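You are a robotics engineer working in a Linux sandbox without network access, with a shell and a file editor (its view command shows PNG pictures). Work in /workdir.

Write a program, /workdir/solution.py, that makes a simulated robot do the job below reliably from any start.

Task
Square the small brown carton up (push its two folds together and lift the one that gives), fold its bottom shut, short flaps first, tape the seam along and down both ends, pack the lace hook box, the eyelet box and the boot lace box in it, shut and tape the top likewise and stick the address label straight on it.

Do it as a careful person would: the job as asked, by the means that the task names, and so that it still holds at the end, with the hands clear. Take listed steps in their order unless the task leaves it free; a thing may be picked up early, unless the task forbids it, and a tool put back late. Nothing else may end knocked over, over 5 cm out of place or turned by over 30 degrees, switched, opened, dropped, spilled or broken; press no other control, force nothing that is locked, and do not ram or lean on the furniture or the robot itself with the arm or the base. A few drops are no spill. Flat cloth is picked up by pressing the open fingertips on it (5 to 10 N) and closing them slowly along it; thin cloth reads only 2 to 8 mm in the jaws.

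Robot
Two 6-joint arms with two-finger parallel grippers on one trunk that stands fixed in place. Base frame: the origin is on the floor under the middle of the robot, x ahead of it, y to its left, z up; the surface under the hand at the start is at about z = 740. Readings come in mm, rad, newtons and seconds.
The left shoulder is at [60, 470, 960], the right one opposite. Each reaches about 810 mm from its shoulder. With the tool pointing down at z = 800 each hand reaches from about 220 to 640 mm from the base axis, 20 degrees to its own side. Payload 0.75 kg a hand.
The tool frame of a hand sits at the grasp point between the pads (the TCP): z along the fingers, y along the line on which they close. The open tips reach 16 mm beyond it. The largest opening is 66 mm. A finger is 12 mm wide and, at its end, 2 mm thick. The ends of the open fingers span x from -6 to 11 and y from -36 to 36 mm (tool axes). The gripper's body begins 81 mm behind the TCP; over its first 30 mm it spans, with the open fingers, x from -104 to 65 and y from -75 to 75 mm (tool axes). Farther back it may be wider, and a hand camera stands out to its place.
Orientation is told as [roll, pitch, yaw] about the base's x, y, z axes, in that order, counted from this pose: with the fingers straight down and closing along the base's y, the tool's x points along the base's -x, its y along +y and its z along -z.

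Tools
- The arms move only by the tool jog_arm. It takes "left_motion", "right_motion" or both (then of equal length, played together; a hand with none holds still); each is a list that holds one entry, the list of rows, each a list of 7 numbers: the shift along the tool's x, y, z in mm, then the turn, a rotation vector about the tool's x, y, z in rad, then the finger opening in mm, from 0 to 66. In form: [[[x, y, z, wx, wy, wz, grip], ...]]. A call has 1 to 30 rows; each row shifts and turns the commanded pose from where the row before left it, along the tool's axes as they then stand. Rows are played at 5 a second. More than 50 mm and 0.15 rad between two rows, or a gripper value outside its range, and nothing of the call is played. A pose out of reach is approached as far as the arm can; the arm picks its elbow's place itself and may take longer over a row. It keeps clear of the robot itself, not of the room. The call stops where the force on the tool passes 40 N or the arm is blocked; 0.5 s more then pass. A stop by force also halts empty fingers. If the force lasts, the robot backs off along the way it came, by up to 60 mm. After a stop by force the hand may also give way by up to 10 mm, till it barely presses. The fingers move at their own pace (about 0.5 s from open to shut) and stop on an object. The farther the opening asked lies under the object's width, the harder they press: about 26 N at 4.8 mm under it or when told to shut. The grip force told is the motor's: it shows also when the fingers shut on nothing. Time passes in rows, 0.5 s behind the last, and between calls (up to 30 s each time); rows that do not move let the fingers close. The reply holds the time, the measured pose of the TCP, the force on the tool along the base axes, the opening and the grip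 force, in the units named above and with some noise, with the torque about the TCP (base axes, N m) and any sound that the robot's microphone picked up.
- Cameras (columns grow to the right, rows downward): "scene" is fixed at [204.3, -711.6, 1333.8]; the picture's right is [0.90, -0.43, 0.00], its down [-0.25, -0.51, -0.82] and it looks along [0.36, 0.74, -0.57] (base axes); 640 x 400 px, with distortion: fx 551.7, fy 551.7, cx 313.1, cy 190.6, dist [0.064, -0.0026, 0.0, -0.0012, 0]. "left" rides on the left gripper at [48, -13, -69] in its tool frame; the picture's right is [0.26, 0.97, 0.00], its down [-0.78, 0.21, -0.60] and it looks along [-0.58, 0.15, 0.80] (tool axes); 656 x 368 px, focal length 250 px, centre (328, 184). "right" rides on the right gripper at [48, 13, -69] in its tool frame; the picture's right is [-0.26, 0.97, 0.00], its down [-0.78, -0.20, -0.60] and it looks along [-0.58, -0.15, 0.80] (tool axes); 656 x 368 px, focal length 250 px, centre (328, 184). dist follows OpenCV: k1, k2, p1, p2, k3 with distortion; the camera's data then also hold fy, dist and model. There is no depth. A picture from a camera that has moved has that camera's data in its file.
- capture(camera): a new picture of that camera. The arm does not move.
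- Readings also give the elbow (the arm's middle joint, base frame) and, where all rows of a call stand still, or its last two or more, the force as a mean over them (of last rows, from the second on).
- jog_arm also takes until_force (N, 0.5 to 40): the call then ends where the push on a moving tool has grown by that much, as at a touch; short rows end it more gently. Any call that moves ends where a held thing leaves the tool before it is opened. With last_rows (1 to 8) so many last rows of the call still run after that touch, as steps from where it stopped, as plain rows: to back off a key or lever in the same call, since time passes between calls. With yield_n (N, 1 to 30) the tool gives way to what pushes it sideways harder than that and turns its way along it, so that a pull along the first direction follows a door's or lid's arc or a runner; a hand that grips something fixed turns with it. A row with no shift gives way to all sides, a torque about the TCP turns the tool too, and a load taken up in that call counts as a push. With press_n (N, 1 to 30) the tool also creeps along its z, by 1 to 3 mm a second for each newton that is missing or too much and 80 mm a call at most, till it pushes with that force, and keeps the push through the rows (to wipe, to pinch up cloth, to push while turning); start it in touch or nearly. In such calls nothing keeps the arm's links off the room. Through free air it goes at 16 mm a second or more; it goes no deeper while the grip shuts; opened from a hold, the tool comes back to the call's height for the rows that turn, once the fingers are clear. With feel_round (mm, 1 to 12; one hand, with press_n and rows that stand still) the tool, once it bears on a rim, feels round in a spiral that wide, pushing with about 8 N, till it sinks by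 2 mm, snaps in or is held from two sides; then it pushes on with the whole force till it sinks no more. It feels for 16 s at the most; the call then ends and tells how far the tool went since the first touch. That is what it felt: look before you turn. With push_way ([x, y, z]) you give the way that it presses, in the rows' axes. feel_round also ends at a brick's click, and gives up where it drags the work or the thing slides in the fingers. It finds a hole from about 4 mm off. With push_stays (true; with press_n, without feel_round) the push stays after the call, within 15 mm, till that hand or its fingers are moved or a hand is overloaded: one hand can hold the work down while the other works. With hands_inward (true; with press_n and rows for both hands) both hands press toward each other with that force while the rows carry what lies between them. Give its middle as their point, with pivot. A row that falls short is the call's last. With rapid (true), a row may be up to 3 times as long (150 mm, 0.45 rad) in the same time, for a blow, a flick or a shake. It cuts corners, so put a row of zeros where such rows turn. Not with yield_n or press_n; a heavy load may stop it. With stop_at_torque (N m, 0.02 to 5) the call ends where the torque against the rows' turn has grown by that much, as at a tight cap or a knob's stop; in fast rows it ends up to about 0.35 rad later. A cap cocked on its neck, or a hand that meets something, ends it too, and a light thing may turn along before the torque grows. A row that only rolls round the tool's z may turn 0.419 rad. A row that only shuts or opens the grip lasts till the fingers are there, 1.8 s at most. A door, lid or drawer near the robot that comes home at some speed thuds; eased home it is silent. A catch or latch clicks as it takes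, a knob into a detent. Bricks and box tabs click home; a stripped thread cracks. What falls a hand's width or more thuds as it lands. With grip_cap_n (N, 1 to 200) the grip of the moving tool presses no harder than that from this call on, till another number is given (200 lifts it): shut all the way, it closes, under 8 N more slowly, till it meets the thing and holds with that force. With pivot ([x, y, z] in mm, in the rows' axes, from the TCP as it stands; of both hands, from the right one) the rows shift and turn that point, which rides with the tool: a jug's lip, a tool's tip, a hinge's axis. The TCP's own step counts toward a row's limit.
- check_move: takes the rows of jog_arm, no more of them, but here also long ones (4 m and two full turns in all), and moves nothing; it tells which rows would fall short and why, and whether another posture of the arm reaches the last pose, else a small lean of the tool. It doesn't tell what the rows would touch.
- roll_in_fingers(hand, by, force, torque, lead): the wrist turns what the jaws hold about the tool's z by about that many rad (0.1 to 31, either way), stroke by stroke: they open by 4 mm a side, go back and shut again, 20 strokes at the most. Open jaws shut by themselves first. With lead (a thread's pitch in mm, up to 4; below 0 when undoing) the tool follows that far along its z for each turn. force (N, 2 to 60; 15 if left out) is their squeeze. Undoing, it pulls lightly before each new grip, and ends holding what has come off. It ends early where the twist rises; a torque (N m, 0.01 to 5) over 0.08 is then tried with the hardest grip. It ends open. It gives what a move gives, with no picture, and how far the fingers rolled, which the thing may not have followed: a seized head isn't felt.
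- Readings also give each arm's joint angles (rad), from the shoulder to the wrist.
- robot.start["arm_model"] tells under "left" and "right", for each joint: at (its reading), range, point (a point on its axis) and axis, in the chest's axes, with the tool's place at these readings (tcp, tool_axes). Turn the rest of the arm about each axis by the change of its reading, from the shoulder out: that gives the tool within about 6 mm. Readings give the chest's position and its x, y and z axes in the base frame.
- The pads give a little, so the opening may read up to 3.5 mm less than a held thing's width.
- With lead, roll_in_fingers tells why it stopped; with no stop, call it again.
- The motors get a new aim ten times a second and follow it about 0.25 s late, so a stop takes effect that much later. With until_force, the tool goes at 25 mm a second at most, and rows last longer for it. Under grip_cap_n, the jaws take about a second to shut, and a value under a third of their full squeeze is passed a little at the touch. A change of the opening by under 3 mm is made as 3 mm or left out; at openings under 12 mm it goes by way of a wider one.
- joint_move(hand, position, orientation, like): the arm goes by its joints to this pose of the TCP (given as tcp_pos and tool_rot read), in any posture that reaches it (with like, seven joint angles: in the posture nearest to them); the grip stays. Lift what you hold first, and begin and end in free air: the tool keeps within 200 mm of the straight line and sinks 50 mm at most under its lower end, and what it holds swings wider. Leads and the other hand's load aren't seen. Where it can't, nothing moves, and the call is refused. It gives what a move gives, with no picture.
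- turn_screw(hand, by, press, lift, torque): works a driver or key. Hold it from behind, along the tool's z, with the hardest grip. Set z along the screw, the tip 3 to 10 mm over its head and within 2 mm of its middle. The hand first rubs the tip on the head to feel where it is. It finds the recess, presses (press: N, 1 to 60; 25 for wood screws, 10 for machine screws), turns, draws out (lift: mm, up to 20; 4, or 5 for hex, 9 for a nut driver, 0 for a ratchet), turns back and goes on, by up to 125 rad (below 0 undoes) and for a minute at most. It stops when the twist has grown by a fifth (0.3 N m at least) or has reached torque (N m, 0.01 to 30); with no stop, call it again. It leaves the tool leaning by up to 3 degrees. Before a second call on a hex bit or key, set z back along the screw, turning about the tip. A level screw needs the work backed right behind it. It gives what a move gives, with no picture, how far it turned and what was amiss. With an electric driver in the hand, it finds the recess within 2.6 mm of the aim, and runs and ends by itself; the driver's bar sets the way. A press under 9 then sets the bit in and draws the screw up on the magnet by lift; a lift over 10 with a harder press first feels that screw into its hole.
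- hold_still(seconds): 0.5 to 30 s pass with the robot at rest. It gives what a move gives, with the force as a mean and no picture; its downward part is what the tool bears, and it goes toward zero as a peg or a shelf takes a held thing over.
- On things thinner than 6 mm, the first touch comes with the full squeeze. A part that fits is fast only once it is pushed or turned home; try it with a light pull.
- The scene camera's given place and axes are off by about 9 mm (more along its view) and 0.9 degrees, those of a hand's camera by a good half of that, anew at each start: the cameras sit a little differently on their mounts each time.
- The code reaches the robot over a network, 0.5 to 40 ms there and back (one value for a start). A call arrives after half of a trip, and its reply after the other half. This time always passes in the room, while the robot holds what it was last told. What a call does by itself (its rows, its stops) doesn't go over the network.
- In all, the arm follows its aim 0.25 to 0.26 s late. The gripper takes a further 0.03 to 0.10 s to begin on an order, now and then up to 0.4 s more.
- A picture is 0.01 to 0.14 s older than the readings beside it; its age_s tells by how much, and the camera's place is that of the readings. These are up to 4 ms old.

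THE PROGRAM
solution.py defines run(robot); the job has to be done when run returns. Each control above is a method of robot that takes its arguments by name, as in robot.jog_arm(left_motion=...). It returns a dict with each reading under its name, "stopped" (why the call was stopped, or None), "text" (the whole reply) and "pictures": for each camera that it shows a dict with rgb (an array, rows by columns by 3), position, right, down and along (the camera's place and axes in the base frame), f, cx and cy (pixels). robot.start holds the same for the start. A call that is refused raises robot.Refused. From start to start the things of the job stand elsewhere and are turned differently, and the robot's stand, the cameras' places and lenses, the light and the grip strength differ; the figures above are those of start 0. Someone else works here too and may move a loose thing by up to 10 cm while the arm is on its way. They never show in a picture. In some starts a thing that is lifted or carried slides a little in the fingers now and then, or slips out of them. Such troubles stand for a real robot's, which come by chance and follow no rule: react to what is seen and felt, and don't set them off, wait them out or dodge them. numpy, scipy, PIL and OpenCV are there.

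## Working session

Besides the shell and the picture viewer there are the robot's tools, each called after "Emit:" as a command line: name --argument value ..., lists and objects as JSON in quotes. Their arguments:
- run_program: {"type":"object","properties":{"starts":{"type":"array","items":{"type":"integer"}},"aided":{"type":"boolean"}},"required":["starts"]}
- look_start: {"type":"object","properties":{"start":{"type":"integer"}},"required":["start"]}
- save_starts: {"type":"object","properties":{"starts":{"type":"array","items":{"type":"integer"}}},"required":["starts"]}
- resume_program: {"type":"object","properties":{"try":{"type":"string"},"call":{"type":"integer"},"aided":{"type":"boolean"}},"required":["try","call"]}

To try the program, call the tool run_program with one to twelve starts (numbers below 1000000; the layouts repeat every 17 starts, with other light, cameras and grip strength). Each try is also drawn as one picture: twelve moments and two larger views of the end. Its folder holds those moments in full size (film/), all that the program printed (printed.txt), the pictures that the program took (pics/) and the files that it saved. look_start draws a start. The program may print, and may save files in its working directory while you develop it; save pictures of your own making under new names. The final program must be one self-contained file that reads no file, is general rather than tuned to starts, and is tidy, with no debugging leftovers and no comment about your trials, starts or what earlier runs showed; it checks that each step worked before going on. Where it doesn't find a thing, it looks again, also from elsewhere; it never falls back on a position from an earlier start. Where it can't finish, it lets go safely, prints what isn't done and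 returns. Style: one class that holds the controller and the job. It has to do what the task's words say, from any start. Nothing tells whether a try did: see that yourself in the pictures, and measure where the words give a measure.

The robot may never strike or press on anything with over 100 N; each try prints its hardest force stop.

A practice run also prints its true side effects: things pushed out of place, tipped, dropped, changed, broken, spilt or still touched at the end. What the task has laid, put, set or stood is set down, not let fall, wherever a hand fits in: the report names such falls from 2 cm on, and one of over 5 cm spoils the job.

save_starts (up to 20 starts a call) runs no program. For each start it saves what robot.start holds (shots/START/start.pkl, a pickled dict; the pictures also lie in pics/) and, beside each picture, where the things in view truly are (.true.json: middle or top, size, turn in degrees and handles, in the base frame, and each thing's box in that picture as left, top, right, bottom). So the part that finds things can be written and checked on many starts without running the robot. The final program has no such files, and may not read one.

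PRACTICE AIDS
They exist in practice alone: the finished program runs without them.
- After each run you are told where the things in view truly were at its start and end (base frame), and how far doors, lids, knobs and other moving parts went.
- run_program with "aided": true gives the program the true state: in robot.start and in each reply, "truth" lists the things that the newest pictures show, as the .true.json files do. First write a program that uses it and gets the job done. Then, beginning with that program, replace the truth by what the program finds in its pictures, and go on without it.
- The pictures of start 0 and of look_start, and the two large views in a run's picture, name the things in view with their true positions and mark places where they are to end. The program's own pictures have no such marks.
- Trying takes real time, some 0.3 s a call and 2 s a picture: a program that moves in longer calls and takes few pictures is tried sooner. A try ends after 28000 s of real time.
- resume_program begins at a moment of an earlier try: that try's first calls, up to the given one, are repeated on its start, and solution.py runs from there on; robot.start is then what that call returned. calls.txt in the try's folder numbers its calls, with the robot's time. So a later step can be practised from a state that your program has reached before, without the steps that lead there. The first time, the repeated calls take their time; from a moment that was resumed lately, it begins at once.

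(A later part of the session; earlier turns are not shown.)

```bash
cd /workdir && cat src/10_head.py src/20_motion.py
```

```text
"""Square up, shut, tape, fill and label the small brown carton.

Lengths are in mm and forces in N. Joint angles are in rad, all other angles in degrees. A pose is a tuple
(position, axes) or (position, axes, force that the tool is to exert), in the base frame.
"""
from contextlib import contextmanager, suppress
from functools import partial
from itertools import product
from types import SimpleNamespace as Record

import cv2
import numpy as np
from scipy.ndimage import map_coordinates
from scipy.optimize import least_squares
from scipy.spatial.transform import Rotation

X, Y, Z = np.eye(3)
UPRIGHT = np.c_[X, Z, -Y]
TABLE = 740.0

# The arms: shoulder, upper arm, forearm and hand, with six joints each.
SIDE = {'left': -1, 'right': 1}
UPPER_ARM, ELBOW_OFFSET, FOREARM, HAND = np.hypot(300, 60), np.arctan2(60, 300), 300.0, 200.0
JOINT_LOW = np.array([-3.054, -1.815, 0.035, -3.054, -1.8326, -3.054])
JOINT_HIGH = np.array([1.75, 1.2217, 3.1067, 3.054, 2.199, 3.054])
JOINT_STEP = np.array([0.08, 0.08, 0.08, 0.13, 0.13, 0.14])
STIFFNESS = np.array([280, 240, 350, 55, 120, 14.0])  # N m per rad
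FRICTION = np.array([3.3, 9, 8, 4.4, 5, 3.4]) / 1000  # rad by which a moving joint trails
SAG = np.array([0, 2.8, 1.4, 8, 2.5, 0]) / 1000  # rad per N m of the arm's own weight
DOWN = np.diag([-1.0, 1, -1])
FINGERTIP = np.array([3, 0, 17.0])

# Spheres (x, y, z, radius) in tool axes that cover a finger and the rest of the hand.
FINGER_SPHERES = np.array([[3, 2, 12, 6], [2, 4, 0, 9], [1, 6, -15, 13], [0, 6, -32, 19], [0, 6, -52, 25]], float)
HAND_SPHERES = np.array([[0, y, -85, 21] for y in (-58, -30, 0, 30, 58)] + [
    [54, 12, -82, 16], [54, -12, -82, 16], [32, 0, -98, 19], [-55, 0, -118, 25], [-92, 8, -119, 29],
    [-92, -8, -119, 29], [-10, 0, -120, 35], [-10, 0, -157, 35]], float)

# Places (middle, half size) that the arms keep out of: table, own base and mast, leaflet and wall.
ROOM = [((400, 0, TABLE - 200), (900, 1500, 200)), ((-40, 0, 650), (200, 900, 192)), ((-200, 0, 1200), (220, 200, 600)),
        ((820, -190, 900), (200, 230, 200)), ((920, 0, 1000), (200, 1500, 600))]

# Colours as (log red/green, log blue/green), counted from those of the green mat.
COLOURS = {'mat': [(0, 0)], 'card': [(0.42, -0.175)], 'white': [(0.21, 0.16)], 'red': [(1.15, 0.03)],
           'amber': [(0.54, -0.45), (0.66, -0.75)], 'yellow': [(0.44, -1.15), (0.42, -0.75)], 'green': [(-0.32, -0.36)],
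           'blue': [(-0.12, 0.58)], 'cloth': [(0.85, -0.3)]}

# The carton's half length, half width and half height between its creases, its flaps and its card.
LONG, SHORT, HIGH, FLAP, CARD = 100.0, 70.0, 50.5, 70.0, 3.5
GOODS = {'lace hook box': ('blue', (80, 50, 35)), 'eyelet box': ('yellow', (70, 50, 32)),
         'boot lace box': ('green', (115, 44, 30))}
# Where the carton is best worked on (x, y, yaw), and how far it may be placed off that.
FOLDING_SPOT, BOTTOM_SPOT, TOP_SPOT, TURNED_YAW = (350, -185, 92), (369, -180, 35), (364, -180, 53), 25
SHIFTS = sorted((np.hypot(x, y) / 12 + abs(yaw) / 4, (x, y, yaw))
                for x, y, yaw in product(range(-120, 121, 10), range(-120, 121, 10), (0, 4, -4, 8, -8)))
RIGHTMOST_SPOT, BOARD_SHIFT = (370, -200, 43), 38
BOARD, LABEL, FEEDER = (140, 250, 9), (114, 76, 0.4), (118, 120, 75)

# Where the goods go in the carton (see by_carton), their lean on the way in, and the grasp's dip and offset.
STOWAGE = {'lace hook box': Record(along=-32, across=17, depth=94.5, lean=10, grasp=(66, 20)),
           'eyelet box': Record(along=33, across=19, depth=94.5, lean=-10, grasp=(66, 18)),
           'boot lace box': Record(along=0, across=0, depth=60.5, lean=0, grasp=(76, 22))}
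PASSING_GRASPS = [(heading, dip, beyond, depth) for dip, beyond, depth in ((70, 0, 2), (55, 0, 2), (45, -15, 4), (36, -22, 6))
                  for heading in (0, 180)]
LABEL_GRASPS = list(product((40, 30, 48, 0, 15), (20, 28), (90, -90)))

# How each hand folds a flap: which one, how far aside, and choices for its dip (at first, at last) and its roll.
SHORT_PUSHERS = {'right': (3, 0, [(35, 42), (50, 55)], (180, 0)), 'left': (1, 0, [(35, 42)], (0, 180))}
LONG_PUSHERS = {'right': (0, 10, [(45, 55), (58, 66)], (180, 0)), 'left': (2, 28, [(38, 36)], (0,))}

# Where the left hand holds the shut flaps (see holding): astride the seam, and beside it.
ON_SEAM, BY_SEAM = (-52, -2, 0, -25), (0, 55, 0, 0)

# How a short flap is creased: the opening, and the leading fingertip's place inside and above the flap's crease.
CREASING = [(12, -34, 53), (21, 4, 56), (36, 26, 49), (51, 42, 35), (66, 52, 17), (66, 53, -31)]

# Ways to set the hands at the lying carton, in order of liking.
STOPS = [*product((0, 15, -15, 30, -30), (46, 50, 54), (90, -90)), (45, 46, -90), (-45, 46, 90)]
ROLLS = [(90,), (-90,)]
CLAMP_ROLLS = 0, -12, -24, 30, 55
RAISINGS = list(product((0, 20, -20, 35), (12, 20, 27)))

# The tape gun in its own axes: x from handle to nose, z along the axle of the roll.
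GUN_ROLL, GUN_ROLLER, GUN_GRIP = np.array([33.5, 7, 0]), np.array([141.5, -50.5, 0]), np.array([-77, -17.5, -3])
GUN_WEIGHT, GUN_DROOP = 4.9, 7.1
GUN_PUSH, GUN_TWIST = 8, 7  # a firm push of the roller on a wall, and how far that twists the gun in the fingers
FAR_STARTS = (78, -45), (75, -45), (72, -45), (69, -36)  # the gun's pitch, and the roller's height from the top
NEAR_PITCHES = 38, 40, 41.5
PRESSINGS = [(0.45, 0), (0.6, 0), (0.75, 0), (0.9, 0), (1.05, 0), (1.2, 0), (1.1, 13), (1.1, -13), (1.1, -30), (1.1, 30),
             (1.5, 0), (1.5, 13), (1.5, -13)]  # how firmly the roller is pressed on, and how far aside of its aim
WALL = LONG + CARD + 12  # from the carton's middle to the roller's axle, with the roller on an end wall


# ---------------------------------------------------------------------------------------------------- geometry

def unit(v):
    return np.asarray(v, float) / np.linalg.norm(v)


def level(azimuth):
    """The level direction at this angle from x."""
    return np.array([np.cos(np.radians(azimuth)), np.sin(np.radians(azimuth)), 0])


def bearing(v):
    return np.degrees(np.arctan2(v[1], v[0]))


def wrap(angle, period=360):
    return (angle + period / 2) % period - period / 2


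def blend(a, b, angle):
    """The direction a, turned by the angle toward b."""
    return a * np.cos(np.radians(angle)) + b * np.sin(np.radians(angle))


def spin(axis, rad):
    """Rotations about base axis 0, 1 or 2, for one angle or an array of them."""
    i, j = (axis + 1) % 3, (axis + 2) % 3
    m = np.zeros(np.shape(rad) + (3, 3))
    m[..., axis, axis] = 1
    m[..., i, i] = m[..., j, j] = np.cos(rad)
    m[..., j, i], m[..., i, j] = np.sin(rad), -np.sin(rad)
    return m


def turn(vector):
    """The rotation with this rotation vector."""
    return Rotation.from_rotvec(np.radians(vector)).as_matrix()


def yawed(angle):
    return spin(2, np.radians(angle))


def rotvec(axes):
    return Rotation.from_matrix(axes).as_rotvec()


def frame(z, x):
    """Tool axes with this z, and with x as near to the given direction as can be."""
    y = unit(np.cross(z, x))
    return np.c_[np.cross(y, unit(z)), y, unit(z)]


def pointing(azimuth, dip, roll=0):
    """Tool axes that point this way and this far under level; at roll 0 the hand's camera is underneath."""
    return yawed(azimuth) @ spin(1, np.radians(dip - 90)) @ DOWN @ yawed(roll)


def tip_at(point, axes, tip=FINGERTIP):
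    """The pose that puts a point of the tool at a point of the room."""
    return point - axes @ tip, axes


def shifted(pose, by):
    return (pose[0] + by, *pose[1:])


def relative(place, pose):
    """A pose, told in the axes of a place."""
    return place[1].T @ (pose[0] - place[0]), place[1].T @ pose[1]


def absolute(place, pose):
    """A pose that is told in the axes of a place, told in the base frame."""
    return place[0] + place[1] @ pose[0], place[1] @ pose[1]


def between(a, b, step=25, twist=7):
    """Poses on the straight way from a to b, without a."""
    w = rotvec(b[1] @ a[1].T)
    n = int(max(np.linalg.norm(b[0] - a[0]) / step, np.degrees(np.linalg.norm(w)) / twist)) + 1
    return divide(a, b, n)


def divide(a, b, n):
    t = np.arange(1, n + 1)[:, None] / n
    return list(zip(a[0] + (b[0] - a[0]) * t, Rotation.from_rotvec(rotvec(b[1] @ a[1].T) * t).as_matrix() @ a[1]))


# -------------------------------------------------------------------------------------------------- kinematics

def other(hand):
    return 'left' if hand == 'right' else 'right'


def shoulder(hand):
    return np.array([60, -470.0 * SIDE[hand], 960])


def chain(hand, q):
    """Where the links are at joint angles q (one set or many)."""
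    s, q = SIDE[hand], np.asarray(q).T
    waist = spin(2, s * q[0])
    fore = waist @ spin(1, q[1] + q[2])
    rolled = fore @ spin(2, s * q[3])
    axes = rolled @ spin(1, q[4]) @ spin(2, s * q[5])
    elbow = shoulder(hand) + UPPER_ARM * (waist @ spin(1, q[1] + ELBOW_OFFSET))[..., 2]
    wrist = elbow + FOREARM * fore[..., 2]
    hinges = [s * waist[..., 2], waist[..., 1], waist[..., 1], s * fore[..., 2], rolled[..., 1], s * axes[..., 2]]
    return Record(tcp=wrist + HAND * axes[..., 2], axes=axes, elbow=elbow, wrist=wrist, hinges=np.array(hinges))


def forward(hand, q):
    links = chain(hand, q)
    return links.tcp, links.axes


def jacobian(hand, q, point=None):
    """How each joint shifts a point that rides on the tool, and turns the tool."""
    links = chain(hand, q)
    pivots = np.array([shoulder(hand)] * 2 + [links.elbow] + [links.wrist] * 3)
    return np.c_[np.cross(links.hinges, (links.tcp if point is None else point) - pivots), links.hinges].T


def inverse(hand, poses, bend):
    """Joint angles along the poses, with the wrist bent to this side (1 or -1); NaN where they are too far."""
    s, axes = SIDE[hand], np.array([pose[1] for pose in poses])
    d = np.array([pose[0] for pose in poses]) - HAND * axes[..., 2] - shoulder(hand)
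    cosine = ((d ** 2).sum(1) - UPPER_ARM ** 2 - FOREARM ** 2) / (2 * UPPER_ARM * FOREARM)
    elbow = np.arccos(np.where(np.abs(cosine) <= 1, cosine, np.nan))
    waist = np.arctan2(d[:, 1], d[:, 0])
    upper = (np.arctan2(np.hypot(d[:, 0], d[:, 1]), d[:, 2])
             - np.arctan2(FOREARM * np.sin(elbow), UPPER_ARM + FOREARM * np.cos(elbow)))
    m = (spin(2, waist) @ spin(1, upper + elbow)).transpose(0, 2, 1) @ axes
    first = np.unwrap(np.arctan2(bend * m[:, 1, 2], bend * m[:, 0, 2]))
    last = np.unwrap(np.arctan2(bend * m[:, 2, 1], -bend * m[:, 2, 0]))
    return np.c_[s * waist, upper - ELBOW_OFFSET, elbow + ELBOW_OFFSET, s * first,
                 bend * np.arccos(np.clip(m[:, 2, 2], -1, 1)), s * last]


def row_count(a, b):
    """How many rows it takes from joint angles a to b."""
    return np.abs((b - a) / JOINT_STEP).max(-1)


def joint_line(a, b):
    """Small joint steps from a to b; the rolling joints rest while the wrist is so straight that poses can't steer them."""
    fine = np.linspace(a, b, 60)
    share = np.cumsum(np.clip(np.abs(fine[:, 4]) / 0.15 - 1.5, 1e-6, 1))
    fine[:, 3::2] = a[3::2] + np.outer((share - share[0]) / np.ptp(share), (b - a)[3::2])
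    done = np.r_[0, row_count(fine[:-1], fine[1:]).cumsum()]
    marks = np.linspace(0, done[-1], int(done[-1]) + 2)[1:]
    return np.stack([np.interp(marks, done, angles) for angles in fine.T], 1)


def give(hand, q, sense, loads):
    """How far beyond q to aim the soft joints, for friction in this sense, weight, and loads (point, force)."""
    links = chain(hand, q)

    def torque(point, force):
        return jacobian(hand, q, point)[:3].T @ force / 1000

    weight = torque(links.wrist + links.axes @ [-15, 0, 90], 9 * Z)
    weight[:3] += torque((links.elbow + links.wrist) / 2, 9 * Z)[:3]
    weight[:2] += torque((links.elbow + shoulder(hand)) / 2, 8 * Z)[:2]
    friction = FRICTION + [0, 0.0013 * abs(weight[1]), 0, 0, 0, 0]
    load = sum(torque(links.tcp + links.axes @ point, force) for point, force in loads)
    return sense * friction + weight * SAG + load / STIFFNESS


# ------------------------------------------------------------------------- shapes: lists of convex sets of points

CORNERS = np.array(list(product((0, 1), repeat=3)), float)


def brick(low, high):
    return low + CORNERS * np.subtract(high, low)


def block(size, shift=0):
    """A box that stands on the origin, or this far along x from it."""
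    return brick((shift - size[0] / 2, -size[1] / 2, 0), (shift + size[0] / 2, size[1] / 2, size[2]))


def drum(middle, radius, low, high):
    return np.array([middle + radius * level(a) + Z * z for a in range(0, 360, 15) for z in (low, high)])


def placed(parts, origin, axes):
    return [origin + part @ axes.T for part in parts]


def dots(parts):
    """Points spread over the edges and faces of the parts."""
    points = np.vstack([(part[:, None] * t + part * (1 - t)).reshape(-1, 3) for part in parts for t in (0.25, 0.5)])
    return points[np.unique(np.round(points / 12) @ [1e6, 1e3, 1], return_index=True)[1]]


def gaps(points, boxes):
    """The distance from each point to the nearest box (middles, half sizes, axes); below 0 inside one."""
    middles, halves, axes = boxes
    beyond = np.abs(points[..., None, :, :] @ axes - middles[:, None] @ axes) - halves[:, None]
    return (np.linalg.norm(np.maximum(beyond, 0), axis=-1) + np.minimum(beyond.max(-1), 0)).min(-2)


def tube(skew, upper, lower):
    """The carton about its middle, long sides along x; flaps are listed from the -y side, anticlockwise."""
    corners = [X * LONG * a + level(skew) * SHORT * b for a, b in ((-1, -1), (1, -1), (1, 1), (-1, 1), (-1, -1))]
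    parts = []
    for i, (a, b) in enumerate(zip(corners, corners[1:])):
        along, high = unit(b - a), HIGH - CARD * (i % 2)
        out = np.cross(along, Z)
        parts.append(a - Z * high + CORNERS @ [b - a, out * CARD, Z * 2 * high])
        for up, angle in ((Z, min(upper[i], 90)), (-Z, lower[i])):
            edges = [b - a - 3 * along, blend(up, -out, angle) * FLAP, blend(out, up, angle) * CARD]
            parts.append(a + 1.5 * along + up * high + CORNERS @ edges)
    return parts


def lying_carton(at):
    """at: x, y and yaw of the wall on the table, and the angle to which the carton is open."""
    angle = np.clip(at[3], 0, 135)
    middle = np.r_[at[:2], TABLE + CARD] + blend(level(at[2]), Z, angle) * SHORT
    return placed(tube(angle, [0] * 4, [0] * 4), middle, yawed(at[2]) @ UPRIGHT)


def upturned_carton(at):
    """at: x, y, yaw, the angle of the corners, and the angles of the four flaps on top; it stands on the others."""
    return placed(tube(at[3], at[4:8], [0] * 4), np.r_[at[:2], TABLE + FLAP + HIGH], yawed(at[2]))


def upright_carton(at):
    return placed(tube(at[3], at[4:8], [90] * 4), np.r_[at[:2], TABLE + CARD + HIGH - 1], yawed(at[2]))


def resting(parts):
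    """The shape of a rigid thing that stands level; at: x, y, yaw, z."""
    return lambda at: placed(parts, np.r_[at[:2], at[3]], yawed(at[2]))


GUN_GRASP = GUN_GRIP, pointing(0, 35 - GUN_DROOP)
GUN_BODY = [brick((-153.5, -27.5, -16), (-26, -10, 14)), drum(GUN_ROLL, 52.5, -24, 24),
< truncated lines 336-421 >
...d, arm.adrift = (p, axes), False
                return self.heed([hand])
        arm.command = forward(hand, command + self.joints(hand) - arm.goal)

    def heed(self, hands):
        """Break off if the last move of these hands did not run to its end."""
        stopped, text = self.reply['stopped'], self.reply['text']
        if stopped or 'out of reach' in text:
            for hand in SIDE if 'measured one' in text else hands:
                self.resync(hand)
            cause = stopped or 'out of reach'
            raise (Slipped if 'left the tool' in cause else RuntimeError)(f'the move was stopped ({cause})')

    def follow(self, paths, pushes=None):
        """Play equally long joint paths, with the force that each tool is to exert at each step."""
        rows = {hand: [] for hand in paths}
        for i in range(len(next(iter(paths.values())))):
            ends = {}
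            for hand, path in paths.items():
                if pushes:
                    self.arm[hand].push = pushes[hand][i]
                ends[hand] = forward(hand, self.order(hand, path[i]))
            count = max(len(between(self.arm[hand].command, end, 48, 8.3)) for hand, end in ends.items())
            for hand, end in ends.items():
                arm = self.arm[hand]
                for p, axes in divide(arm.command, end, count):
                    back = arm.command[1].T
                    rows[hand].append(np.r_[back @ (p - arm.command[0]), rotvec(back @ axes), arm.grip].tolist())
                    arm.command = p, axes
        for first in range(0, len(rows[hand]), 30):
            self.call('jog_arm', **{hand + '_motion': [rows[hand][first:first + 30]] for hand in rows})
            self.heed(rows)

    def play(self, **poses):
        """Pass through equally long lists of poses."""
        paths = {}
        for hand, way in poses.items():
            now = self.arm[hand].goal
            paths[hand] = path = inverse(hand, way, np.sign(now[4]))
            if not (self.reserve(hand, path).min() > 0 and np.abs(np.diff([now, *path], axis=0)).max() < 0.9):
                raise RuntimeError(f'the {hand} arm cannot reach its place')
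        self.follow(paths, {hand: [pose[2] if len(pose) > 2 else np.zeros(3) for pose in way]
                            for hand, way in poses.items()})

    def move(self, step=25, rows=1, **targets):
        """Go straight to the poses, by at most this step a row, and change the push evenly on the way."""
        count = max(rows, *(len(between(self.aim(hand), pose, step)) for hand, pose in targets.items()))
        ways = {}
        for hand, pose in targets.items():
            pushes = np.linspace(self.arm[hand].push, pose[2] if len(pose) > 2 else np.zeros(3), count + 1)[1:]
            ways[hand] = [(*at, push) for at, push in zip(divide(self.aim(hand), pose, count), pushes)]
        self.play(**ways)

    def nudge(self, hand, by, step=25):
        self.move(step, **{hand: shifted(self.aim(hand), by)})

    def settle(self, *hands, within=1.5):
        """In free air: trim the command till the joints are at their goal."""
        for _ in range(3):
            errors = {hand: self.arm[hand].goal - self.joints(hand) for hand in hands}
            off = [hand for hand in hands if np.linalg.norm(self.miss(hand)) > within or np.abs(errors[hand]).max() > 0.012]
            if not off:
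                return
            for hand in off:
                arm, error = self.arm[hand], errors[hand]
                large = np.abs(error) > within / 1000
                arm.bias = np.clip(arm.bias + 0.8 * error * large, -0.05, 0.05)
                arm.sense = np.where(large, arm.sense + 0.7 * (np.sign(error) - arm.sense), arm.sense)
            self.follow({hand: [self.arm[hand].goal] for hand in off})

    def set_down(self, hand, rest, above=20):
        """From this far above a pose, lower the hand till its load stands, or a little below the pose."""
        self.move(15, **{hand: shifted(rest, above * Z)})
        self.settle(hand)
        for height in range(above - 8, -6, -4):
            self.move(4, **{hand: shifted(rest, height * Z)})
            if self.miss(hand)[2] > 5:
                return self.move(4, **{hand: shifted(rest, (height + 3) * Z)})

    def fingers(self, hand, opening):
        """Open or shut the fingers, and give the width at which they end."""
        self.arm[hand].grip = float(opening)
        with suppress(Slipped):
            self.follow({hand: [self.arm[hand].goal] * 7})
        return self.width(hand)

    def wait(self, seconds):
        return self.call('hold_still', seconds=seconds)

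    # ------------------------------------------------------------------------------------------------ planning

    def spheres(self, hand, path, opening):
        """Middles and radii of spheres that cover the arm (the first ten), its hand and its load along a path."""
        links = chain(hand, path)
        finger = FINGER_SPHERES + [0, opening / 2, 0, 0]
        local = np.vstack([finger, finger * [1, -1, 1, 1], HAND_SPHERES, self.arm[hand].spheres])
        upper = [shoulder(hand) + (links.elbow - shoulder(hand)) * t for t in (0, 0.33, 0.66, 1)]
        fore = [links.elbow + (links.wrist - links.elbow) * t for t in (0.2, 0.4, 0.55, 0.7, 0.85, 1)]
        carried = links.tcp[:, None] + local[:, :3] @ links.axes.transpose(0, 2, 1)
        return np.concatenate([np.stack(upper + fore, 1), carried], 1), np.r_[62, [42] * 3, [35] * 6, local[:, 3]]

    def obstacles(self, ignore=()):
        """Upright boxes (middles, half sizes, axes) round the room's fixtures and the parts of all known things."""
        boxes = [(middle, half, np.eye(3)) for middle, half in ROOM['table' in ignore:]]
        for name, thing in self.things.items():
            if name not in ignore:
                axes = yawed(thing.at[2])
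                for part in (thing.bulk or thing.shape)(thing.at):
                    low, high = (part @ axes).min(0), (part @ axes).max(0)
                    boxes.append((axes @ (low + high) / 2, (high - low) / 2, axes))
        arms = {hand: self.spheres(hand, arm.goal[None], arm.grip) for hand, arm in self.arm.items()
                if hand not in ignore}
        return Record(boxes=[np.array(column) for column in zip(*boxes)], arms=arms)

    def reserve(self, hand, path):
        """At each step of a path, by how much the joint that is nearest to a limit could still turn."""
        readings = path - self.arm[hand].offset
        return np.minimum(readings - JOINT_LOW, JOINT_HIGH - readings).min(1)

    def room(self, hand, path, obstacles, opening=None):
        """The clearance at each step of a joint path; nearing a joint's limit or tipping a load is want of room."""
        points, radii = self.spheres(hand, path, self.arm[hand].grip if opening is None else opening)
        rooms = [(gaps(points[:, 2:], obstacles.boxes) - radii[2:]).min(1)]

        def apart(a, a_radii, b, b_radii):
            return (np.linalg.norm(a[:, :, None] - b[:, None], axis=3) - a_radii[:, None] - b_radii).min((1, 2))

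        rooms += [apart(points, radii, *arm) for name, arm in obstacles.arms.items() if name != hand]
        rooms.append(apart(points[:, 10:], radii[10:], points[:, :7], radii[:7]))
        rooms.append(300 * self.reserve(hand, path) - 8)
        stretch = np.linalg.norm(points[:, 9] - shoulder(hand), axis=1)
        outward = UPPER_ARM * np.sin(path[:, 1] + ELBOW_OFFSET) + FOREARM * np.sin(path[:, 1] + path[:, 2])
        rooms += [stretch - 125, 2 * (602 - stretch), outward - 45]
        if self.arm[hand].held:
            uprightness = chain(hand, path).axes[:, 2] @ self.arm[hand].grasp[1][2]
            rooms.append(100 * (uprightness + (0.35 if self.arm[hand].held[0] == 'tape gun' else -0.5)))
        return np.nan_to_num(np.min(rooms, 0), nan=-1000)

    def leeway(self, parts, *ignore, fixtures=True):
        """How far the parts keep from all things but those named, the room's fixtures and the table's edge."""
        points, boxes = dots(parts), self.obstacles((*ignore, *SIDE)).boxes
        room = gaps(points, [column[1 if fixtures else len(ROOM):] for column in boxes]).min()
        return min(room, points[:, 0].min() - 185) if fixtures else room

    @contextmanager
    def supposing(self, name, at):
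        """Plan as if a thing were at another place."""
        thing = self.things[name]
        before, thing.at = thing.at, at
        try:
            yield
        finally:
            thing.at = before

    def choose(self, hand, options, ignore=(), opening=None, enough=12):
        """Of (choice, poses) in order of liking, the first that has room all along, else the roomiest.

        Gives the choice, the joint angles for its first pose, and its least room.
        """
        obstacles, best = self.obstacles(ignore), Record(room=-np.inf, choice=None)
        for choice, poses in options:
            way = poses[:1] + [pose for a, b in zip(poses, poses[1:]) for pose in between(a, b)]
            paths = [inverse(hand, way, bend) for bend in (1, -1)]
            for path in sorted(paths, key=lambda path: np.abs(path[:, [3, 5]]).max(0).sum()):
                if self.reserve(hand, path).min() > 0:
                    room = min(self.room(hand, path, obstacles, opening).min(), 200 * np.abs(path[:, 4]).min() - 25)
                    if room > best.room + 2:
                        best = Record(choice=choice, start=path[0], end=path[-1], room=room)
                    if best.room >= enough:
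                        return best
        return best

    def least_room(self):
        """The spheres and boxes are ample, so a step that has failed may cut into them more each time."""
        return -3 - 7 * self.retries

    def prepare(self, hand, options, ignore=(), opening=None, enough=12):
        """Choose among the options and go to the first pose of the chosen one."""
        best = self.choose(hand, options, ignore, opening, enough)
        if best.room < self.least_room():
            raise RuntimeError(f'there is no room for the {hand} hand')
        self.travel(hand, best.start, opening)
        return best.choice

    def route(self, hand, goal, opening, direct=True, margin=18):
        """A joint path to the goal that keeps clear of everything: straight, or by via points found from both ends."""
        ends, obstacles = np.array([self.arm[hand].goal, goal]), self.obstacles()
        at_ends = self.room(hand, ends, obstacles, opening)

        def free(a, b):
            path = joint_line(a, b)
            need = np.minimum(margin, (at_ends - 1 + row_count(path[:, None], ends)).min(1))
            rolled_straight = np.abs(np.diff(np.r_[a[3], path[:, 3]])) @ (np.abs(path[:, 4]) < 0.2)
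            return rolled_straight < 0.1 and (self.room(hand, path, obstacles, opening) >= need).all()

        def length(vias):
            return sum(row_count(a, b) + 10 * (a[4] * b[4] < 0) for a, b in zip(vias, vias[1:]))

        def extended(tree, via):
            nearest = sorted(tree, key=lambda vias: length(vias) + 1.5 * length([vias[-1], via]))[:3]
            return next(([*vias, via] for vias in nearest if free(vias[-1], via)), None)

        trees, found = [[[end]] for end in ends], [ends] if direct and free(*ends) else []
        for attempt in range(0 if found else 900):
            via = self.via_point(hand, ends, min(1.0, 0.3 + attempt / 150))
            if abs(via[4]) > 0.3 and free(via, via):
                head, tail = grown = [extended(tree, via) for tree in trees]
                for tree, vias in zip(trees, grown):
                    tree += [vias] if vias else []
                found += [head + tail[-2::-1]] if head and tail else []
            if found and attempt > 70:
                break
            margin -= 0.014
        if not found:
            raise RuntimeError(f'there is no free way for the {hand} arm')
        vias = min(found, key=length)
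        return np.vstack([joint_line(a, b) for a, b in zip(vias, vias[1:])])

    def via_point(self, hand, ends, scale):
        """Random joint angles above one end of a route, or off its middle."""
        if self.random.random() < 0.5:
            q = ends[self.random.integers(2)]
            lift = (Z + self.random.normal(0, 0.4, 3)) * self.random.uniform(0, 260) * scale
            via = inverse(hand, [shifted(forward(hand, q), lift)], np.sign(q[4]))[0]
            return np.r_[via[:3], q[3:]] if abs(via[4]) < 0.3 or np.abs(via - q)[3:].max() > 0.7 else via
        middle = ends[0] + (ends[1] - ends[0]) * self.random.random(6)
        return middle + scale * self.random.normal([0, -0.4, 0, 0, 0, 0], [0.3, 0.4, 0.4, 0.8, 0.8, 0.8])

    def travel(self, hand, goal, opening=None):
        """Go to these joint angles round all that is in the way, and set the fingers meanwhile."""
        arm = self.arm[hand]
        for attempt in range(4):
            path = self.route(hand, goal, max(arm.grip, opening or 0), attempt == 0)
            arm.bias, arm.push = np.zeros(6), np.zeros(3)
            try:
                if arm.adrift:
                    self.anchor(hand)
                arm.grip = arm.grip if opening is None else float(opening)
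                self.follow({hand: np.vstack([path, goal])})
                if np.abs(self.joints(hand) - goal).max() < 0.2:
                    if arm.adrift:
                        self.anchor(hand)
                        self.follow({hand: [goal]})
                    return
            except RuntimeError as trouble:
                if 'out of reach' not in str(trouble):
                    raise
            self.resync(hand)
        raise RuntimeError(f'the {hand} arm did not get to its place')

    def withdraw(self, hand, distance=110):
        """Draw the hand away from what it is at, by the roomiest straight way."""
        pose, obstacles, bend = self.aim(hand), self.obstacles(), np.sign(self.arm[hand].goal[4])
        ways = [divide(pose, shifted(pose, distance * unit(up * Z - back * pose[1][:, 2])), 6)
                for up, back in ((1, 0), (1, 1), (0, 1))]
        rooms = [np.minimum(self.room(hand, inverse(hand, way, bend), obstacles), 20).sum() for way in ways]
        self.play(**{hand: ways[np.argmax(rooms)]})

    def park(self, hand):
        """Take a hand out of the way, high up on its own side and out of the scene camera's line of sight."""
        spots = np.array([[waist, lean, elbow, 0, 1.2, 0] for waist in (0, -0.4, -0.8)
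                          for lean, elbow in ((-0.45, 1.9), (-1.0, 2.4))])
        sight = np.linspace(self.nominal['scene'][0], (400, -150, 820), 20)
        off_sight = np.linalg.norm(self.spheres(hand, spots, 66)[0][:, 3:, None] - sight, axis=3).min((1, 2))
        merit = np.minimum(off_sight, 170) + 10 * np.minimum(self.room(hand, spots, self.obstacles()), 30)
        self.travel(hand, spots[merit.argmax()])
```

```bash
cd /workdir && sed -n 318,340p src/10_head.py; sed -n 1,88p src/20_motion.py; cat src/80_job.py src/90_run.py
```

```text
def upturned_carton(at):
    """at: x, y, yaw, the angle of the corners, and the angles of the four flaps on top; it stands on the others."""
    return placed(tube(at[3], at[4:8], [0] * 4), np.r_[at[:2], TABLE + FLAP + HIGH], yawed(at[2]))


def upright_carton(at):
    return placed(tube(at[3], at[4:8], [90] * 4), np.r_[at[:2], TABLE + CARD + HIGH - 1], yawed(at[2]))


def resting(parts):
    """The shape of a rigid thing that stands level; at: x, y, yaw, z."""
    return lambda at: placed(parts, np.r_[at[:2], at[3]], yawed(at[2]))


GUN_GRASP = GUN_GRIP, pointing(0, 35 - GUN_DROOP)
GUN_BODY = [brick((-153.5, -27.5, -16), (-26, -10, 14)), drum(GUN_ROLL, 52.5, -24, 24),
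            brick((-40, -63, -29), (153, 0, 27))]


class Slipped(RuntimeError):
    """What the fingers held has left them."""


class CartonPacker:
    """The controller of both arms, the cameras, and the job."""

    def __init__(self, robot):
        self.robot, self.reply, self.heard = robot, robot.start, ''
        self.random = np.random.default_rng(0)
        self.things, self.mat_colour, self.nominal = {}, {}, {}
        self.retries, self.gun_home, self.aside, self.caught, self.torn = 0, None, 0, False, False
        self.label_hold, self.label_laid = None, False
        self.mount = {camera: np.zeros(6) for camera in ('scene', *SIDE)}
        self.arm = {hand: Record(offset=np.zeros(6), grip=66.0, tip=FINGERTIP, held=None, loads=[],
                                 spheres=np.zeros((0, 4))) for hand in SIDE}
        for hand in SIDE:
            self.resync(hand)

    # ------------------------------------------------------------------------------------------------ readings

    def call(self, control, **arguments):
        self.reply = getattr(self.robot, control)(**arguments)
        self.heard += ' '.join(line for line in self.reply['text'].split('\n') if 'heard' in line)
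        return self.reply

    def read_pose(self, hand):
        axes = Rotation.from_euler('xyz', self.reply[hand + '_tool_rot']).as_matrix() @ DOWN
        return np.array(self.reply[hand + '_tcp_pos']), axes

    def read_joints(self, hand, pose=None):
        """The joint readings, sharpened by the tool's pose, which is told more finely."""
        q = np.delete(self.reply[hand + '_joint angles'], 2)
        (p, axes), (read_p, read_axes) = forward(hand, q), pose or self.read_pose(hand)
        weight = 1 / np.repeat([0.15, 0.0005], 3)
        error = np.r_[read_p - p, rotvec(read_axes @ axes.T)] * weight
        system = np.vstack([jacobian(hand, q) * weight[:, None], np.eye(6) / 0.002])
        return q + np.linalg.lstsq(system, np.r_[error, np.zeros(6)], rcond=None)[0]

    def joints(self, hand):
        return self.read_joints(hand) + self.arm[hand].offset

    def pose(self, hand):
        """Where the tool truly is."""
        return forward(hand, self.joints(hand))

    def aim(self, hand):
        """Where the tool is meant to be."""
        return forward(hand, self.arm[hand].goal)

    def miss(self, hand):
        """The way from where the fingertips are meant to be to where they are."""
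        (p, axes), (aim, aim_axes) = self.pose(hand), self.aim(hand)
        return p - aim + (axes - aim_axes) @ self.arm[hand].tip

    def width(self, hand):
        return self.reply[hand + '_width']

    # -------------------------------------------------------------------------------------------------- motion

    def resync(self, hand):
        """Go on from where the arm is, as the robot does after a stop; the commanded pose is then only guessed."""
        arm = self.arm[hand]
        arm.sense, arm.bias, arm.push = np.zeros(6), np.zeros(6), np.zeros(3)
        arm.goal, arm.adrift = self.joints(hand), True
        arm.command = forward(hand, self.order(hand, arm.goal))

    def order(self, hand, q):
        """Take q as the arm's goal, and give the joint angles to command for it."""
        arm = self.arm[hand]
        arm.sense, arm.goal = np.clip(arm.sense + (q - arm.goal) / 0.004, -1, 1), q
        return q - arm.offset + arm.bias + give(hand, q, arm.sense, [(arm.tip, arm.push)] + arm.loads)

    def anchor(self, hand):
        """In free air: learn the commanded pose anew, by an absolute move or else from where the arm rests."""
        arm = self.arm[hand]
        command = self.order(hand, arm.goal)
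        if abs(arm.goal[4]) > 0.2 and self.room(hand, arm.goal[None], self.obstacles())[0] > 15:
            p, axes = forward(hand, command)
            with suppress(self.robot.Refused):
                self.call('joint_move', hand=hand, position=p.tolist(), like=np.insert(command, 2, 0).tolist(),
                          orientation=Rotation.from_matrix(axes @ DOWN).as_euler('xyz').tolist())
                arm.command, arm.adrift = (p, axes), False
                return self.heed([hand])
        arm.command = forward(hand, command + self.joints(hand) - arm.goal)


    # -------------------------------------------------------------------------------------------------- the job

    def steps(self):
        return [('finding the things', self.survey),
                ('making room', self.push_board),
                ('squaring the carton up', self.square_up),
                ('standing the carton on its top flaps', self.stand_up),
                ('folding the short bottom flaps', self.start_short_flaps),
                ('creasing the short bottom flaps', self.crease_short_flaps),
                ('placing the carton for taping', partial(self.shift_carton, BOTTOM_SPOT)),
                ('shutting and taping the bottom', self.shut_and_tape),
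                ('turning the carton over', self.turn_over),
                ('placing the carton for packing', partial(self.shift_carton, TOP_SPOT)),
                *((f'packing the {name}', partial(self.pack, name)) for name in GOODS),
                ('folding the short top flaps', self.crease_short_flaps),
                ('shutting and taping the top', self.shut_and_tape),
                ('sticking the label on', self.stick_label)]

    def let_go(self, hand):
        """Put back what the hand holds, or else open it where it is, and take it out of the way."""
        arm = self.arm[hand]
        if arm.held and self.width(hand) < 12:
            self.put_down(hand)
        if not arm.held and self.width(hand) > 1:
            self.fingers(hand, min(66, self.width(hand) + 12))
        with suppress(RuntimeError):
            self.withdraw(hand)
        if arm.held:
            name, thing = arm.held
            self.return_gun() if name == 'tape gun' else self.lay_down(hand, thing.at)
        self.park(hand)

    def recover(self):
        """After a step has failed: free both hands, and see how the carton now stands."""
        for hand in ('right', 'left') * 2:
            with suppress(Exception):
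                self.let_go(hand)
        if 'carton' in self.things:
            with suppress(Exception):
                self.inspect('carton', 'right', 'left')

    def attempt(self, title, step):
        for self.retries in range(4):
            try:
                step()
                return True
            except Exception as trouble:
                print(f'Trouble in {title}: {trouble}.')
                self.recover()
        return False

    def work(self):
        steps = self.steps()
        while steps and self.attempt(*steps[0]):
            steps.pop(0)
        print('Not done: ' + '; '.join(title for title, _ in steps) + '.' if steps else 'The carton is packed and labelled.')


def run(robot):
    CartonPacker(robot).work()
```

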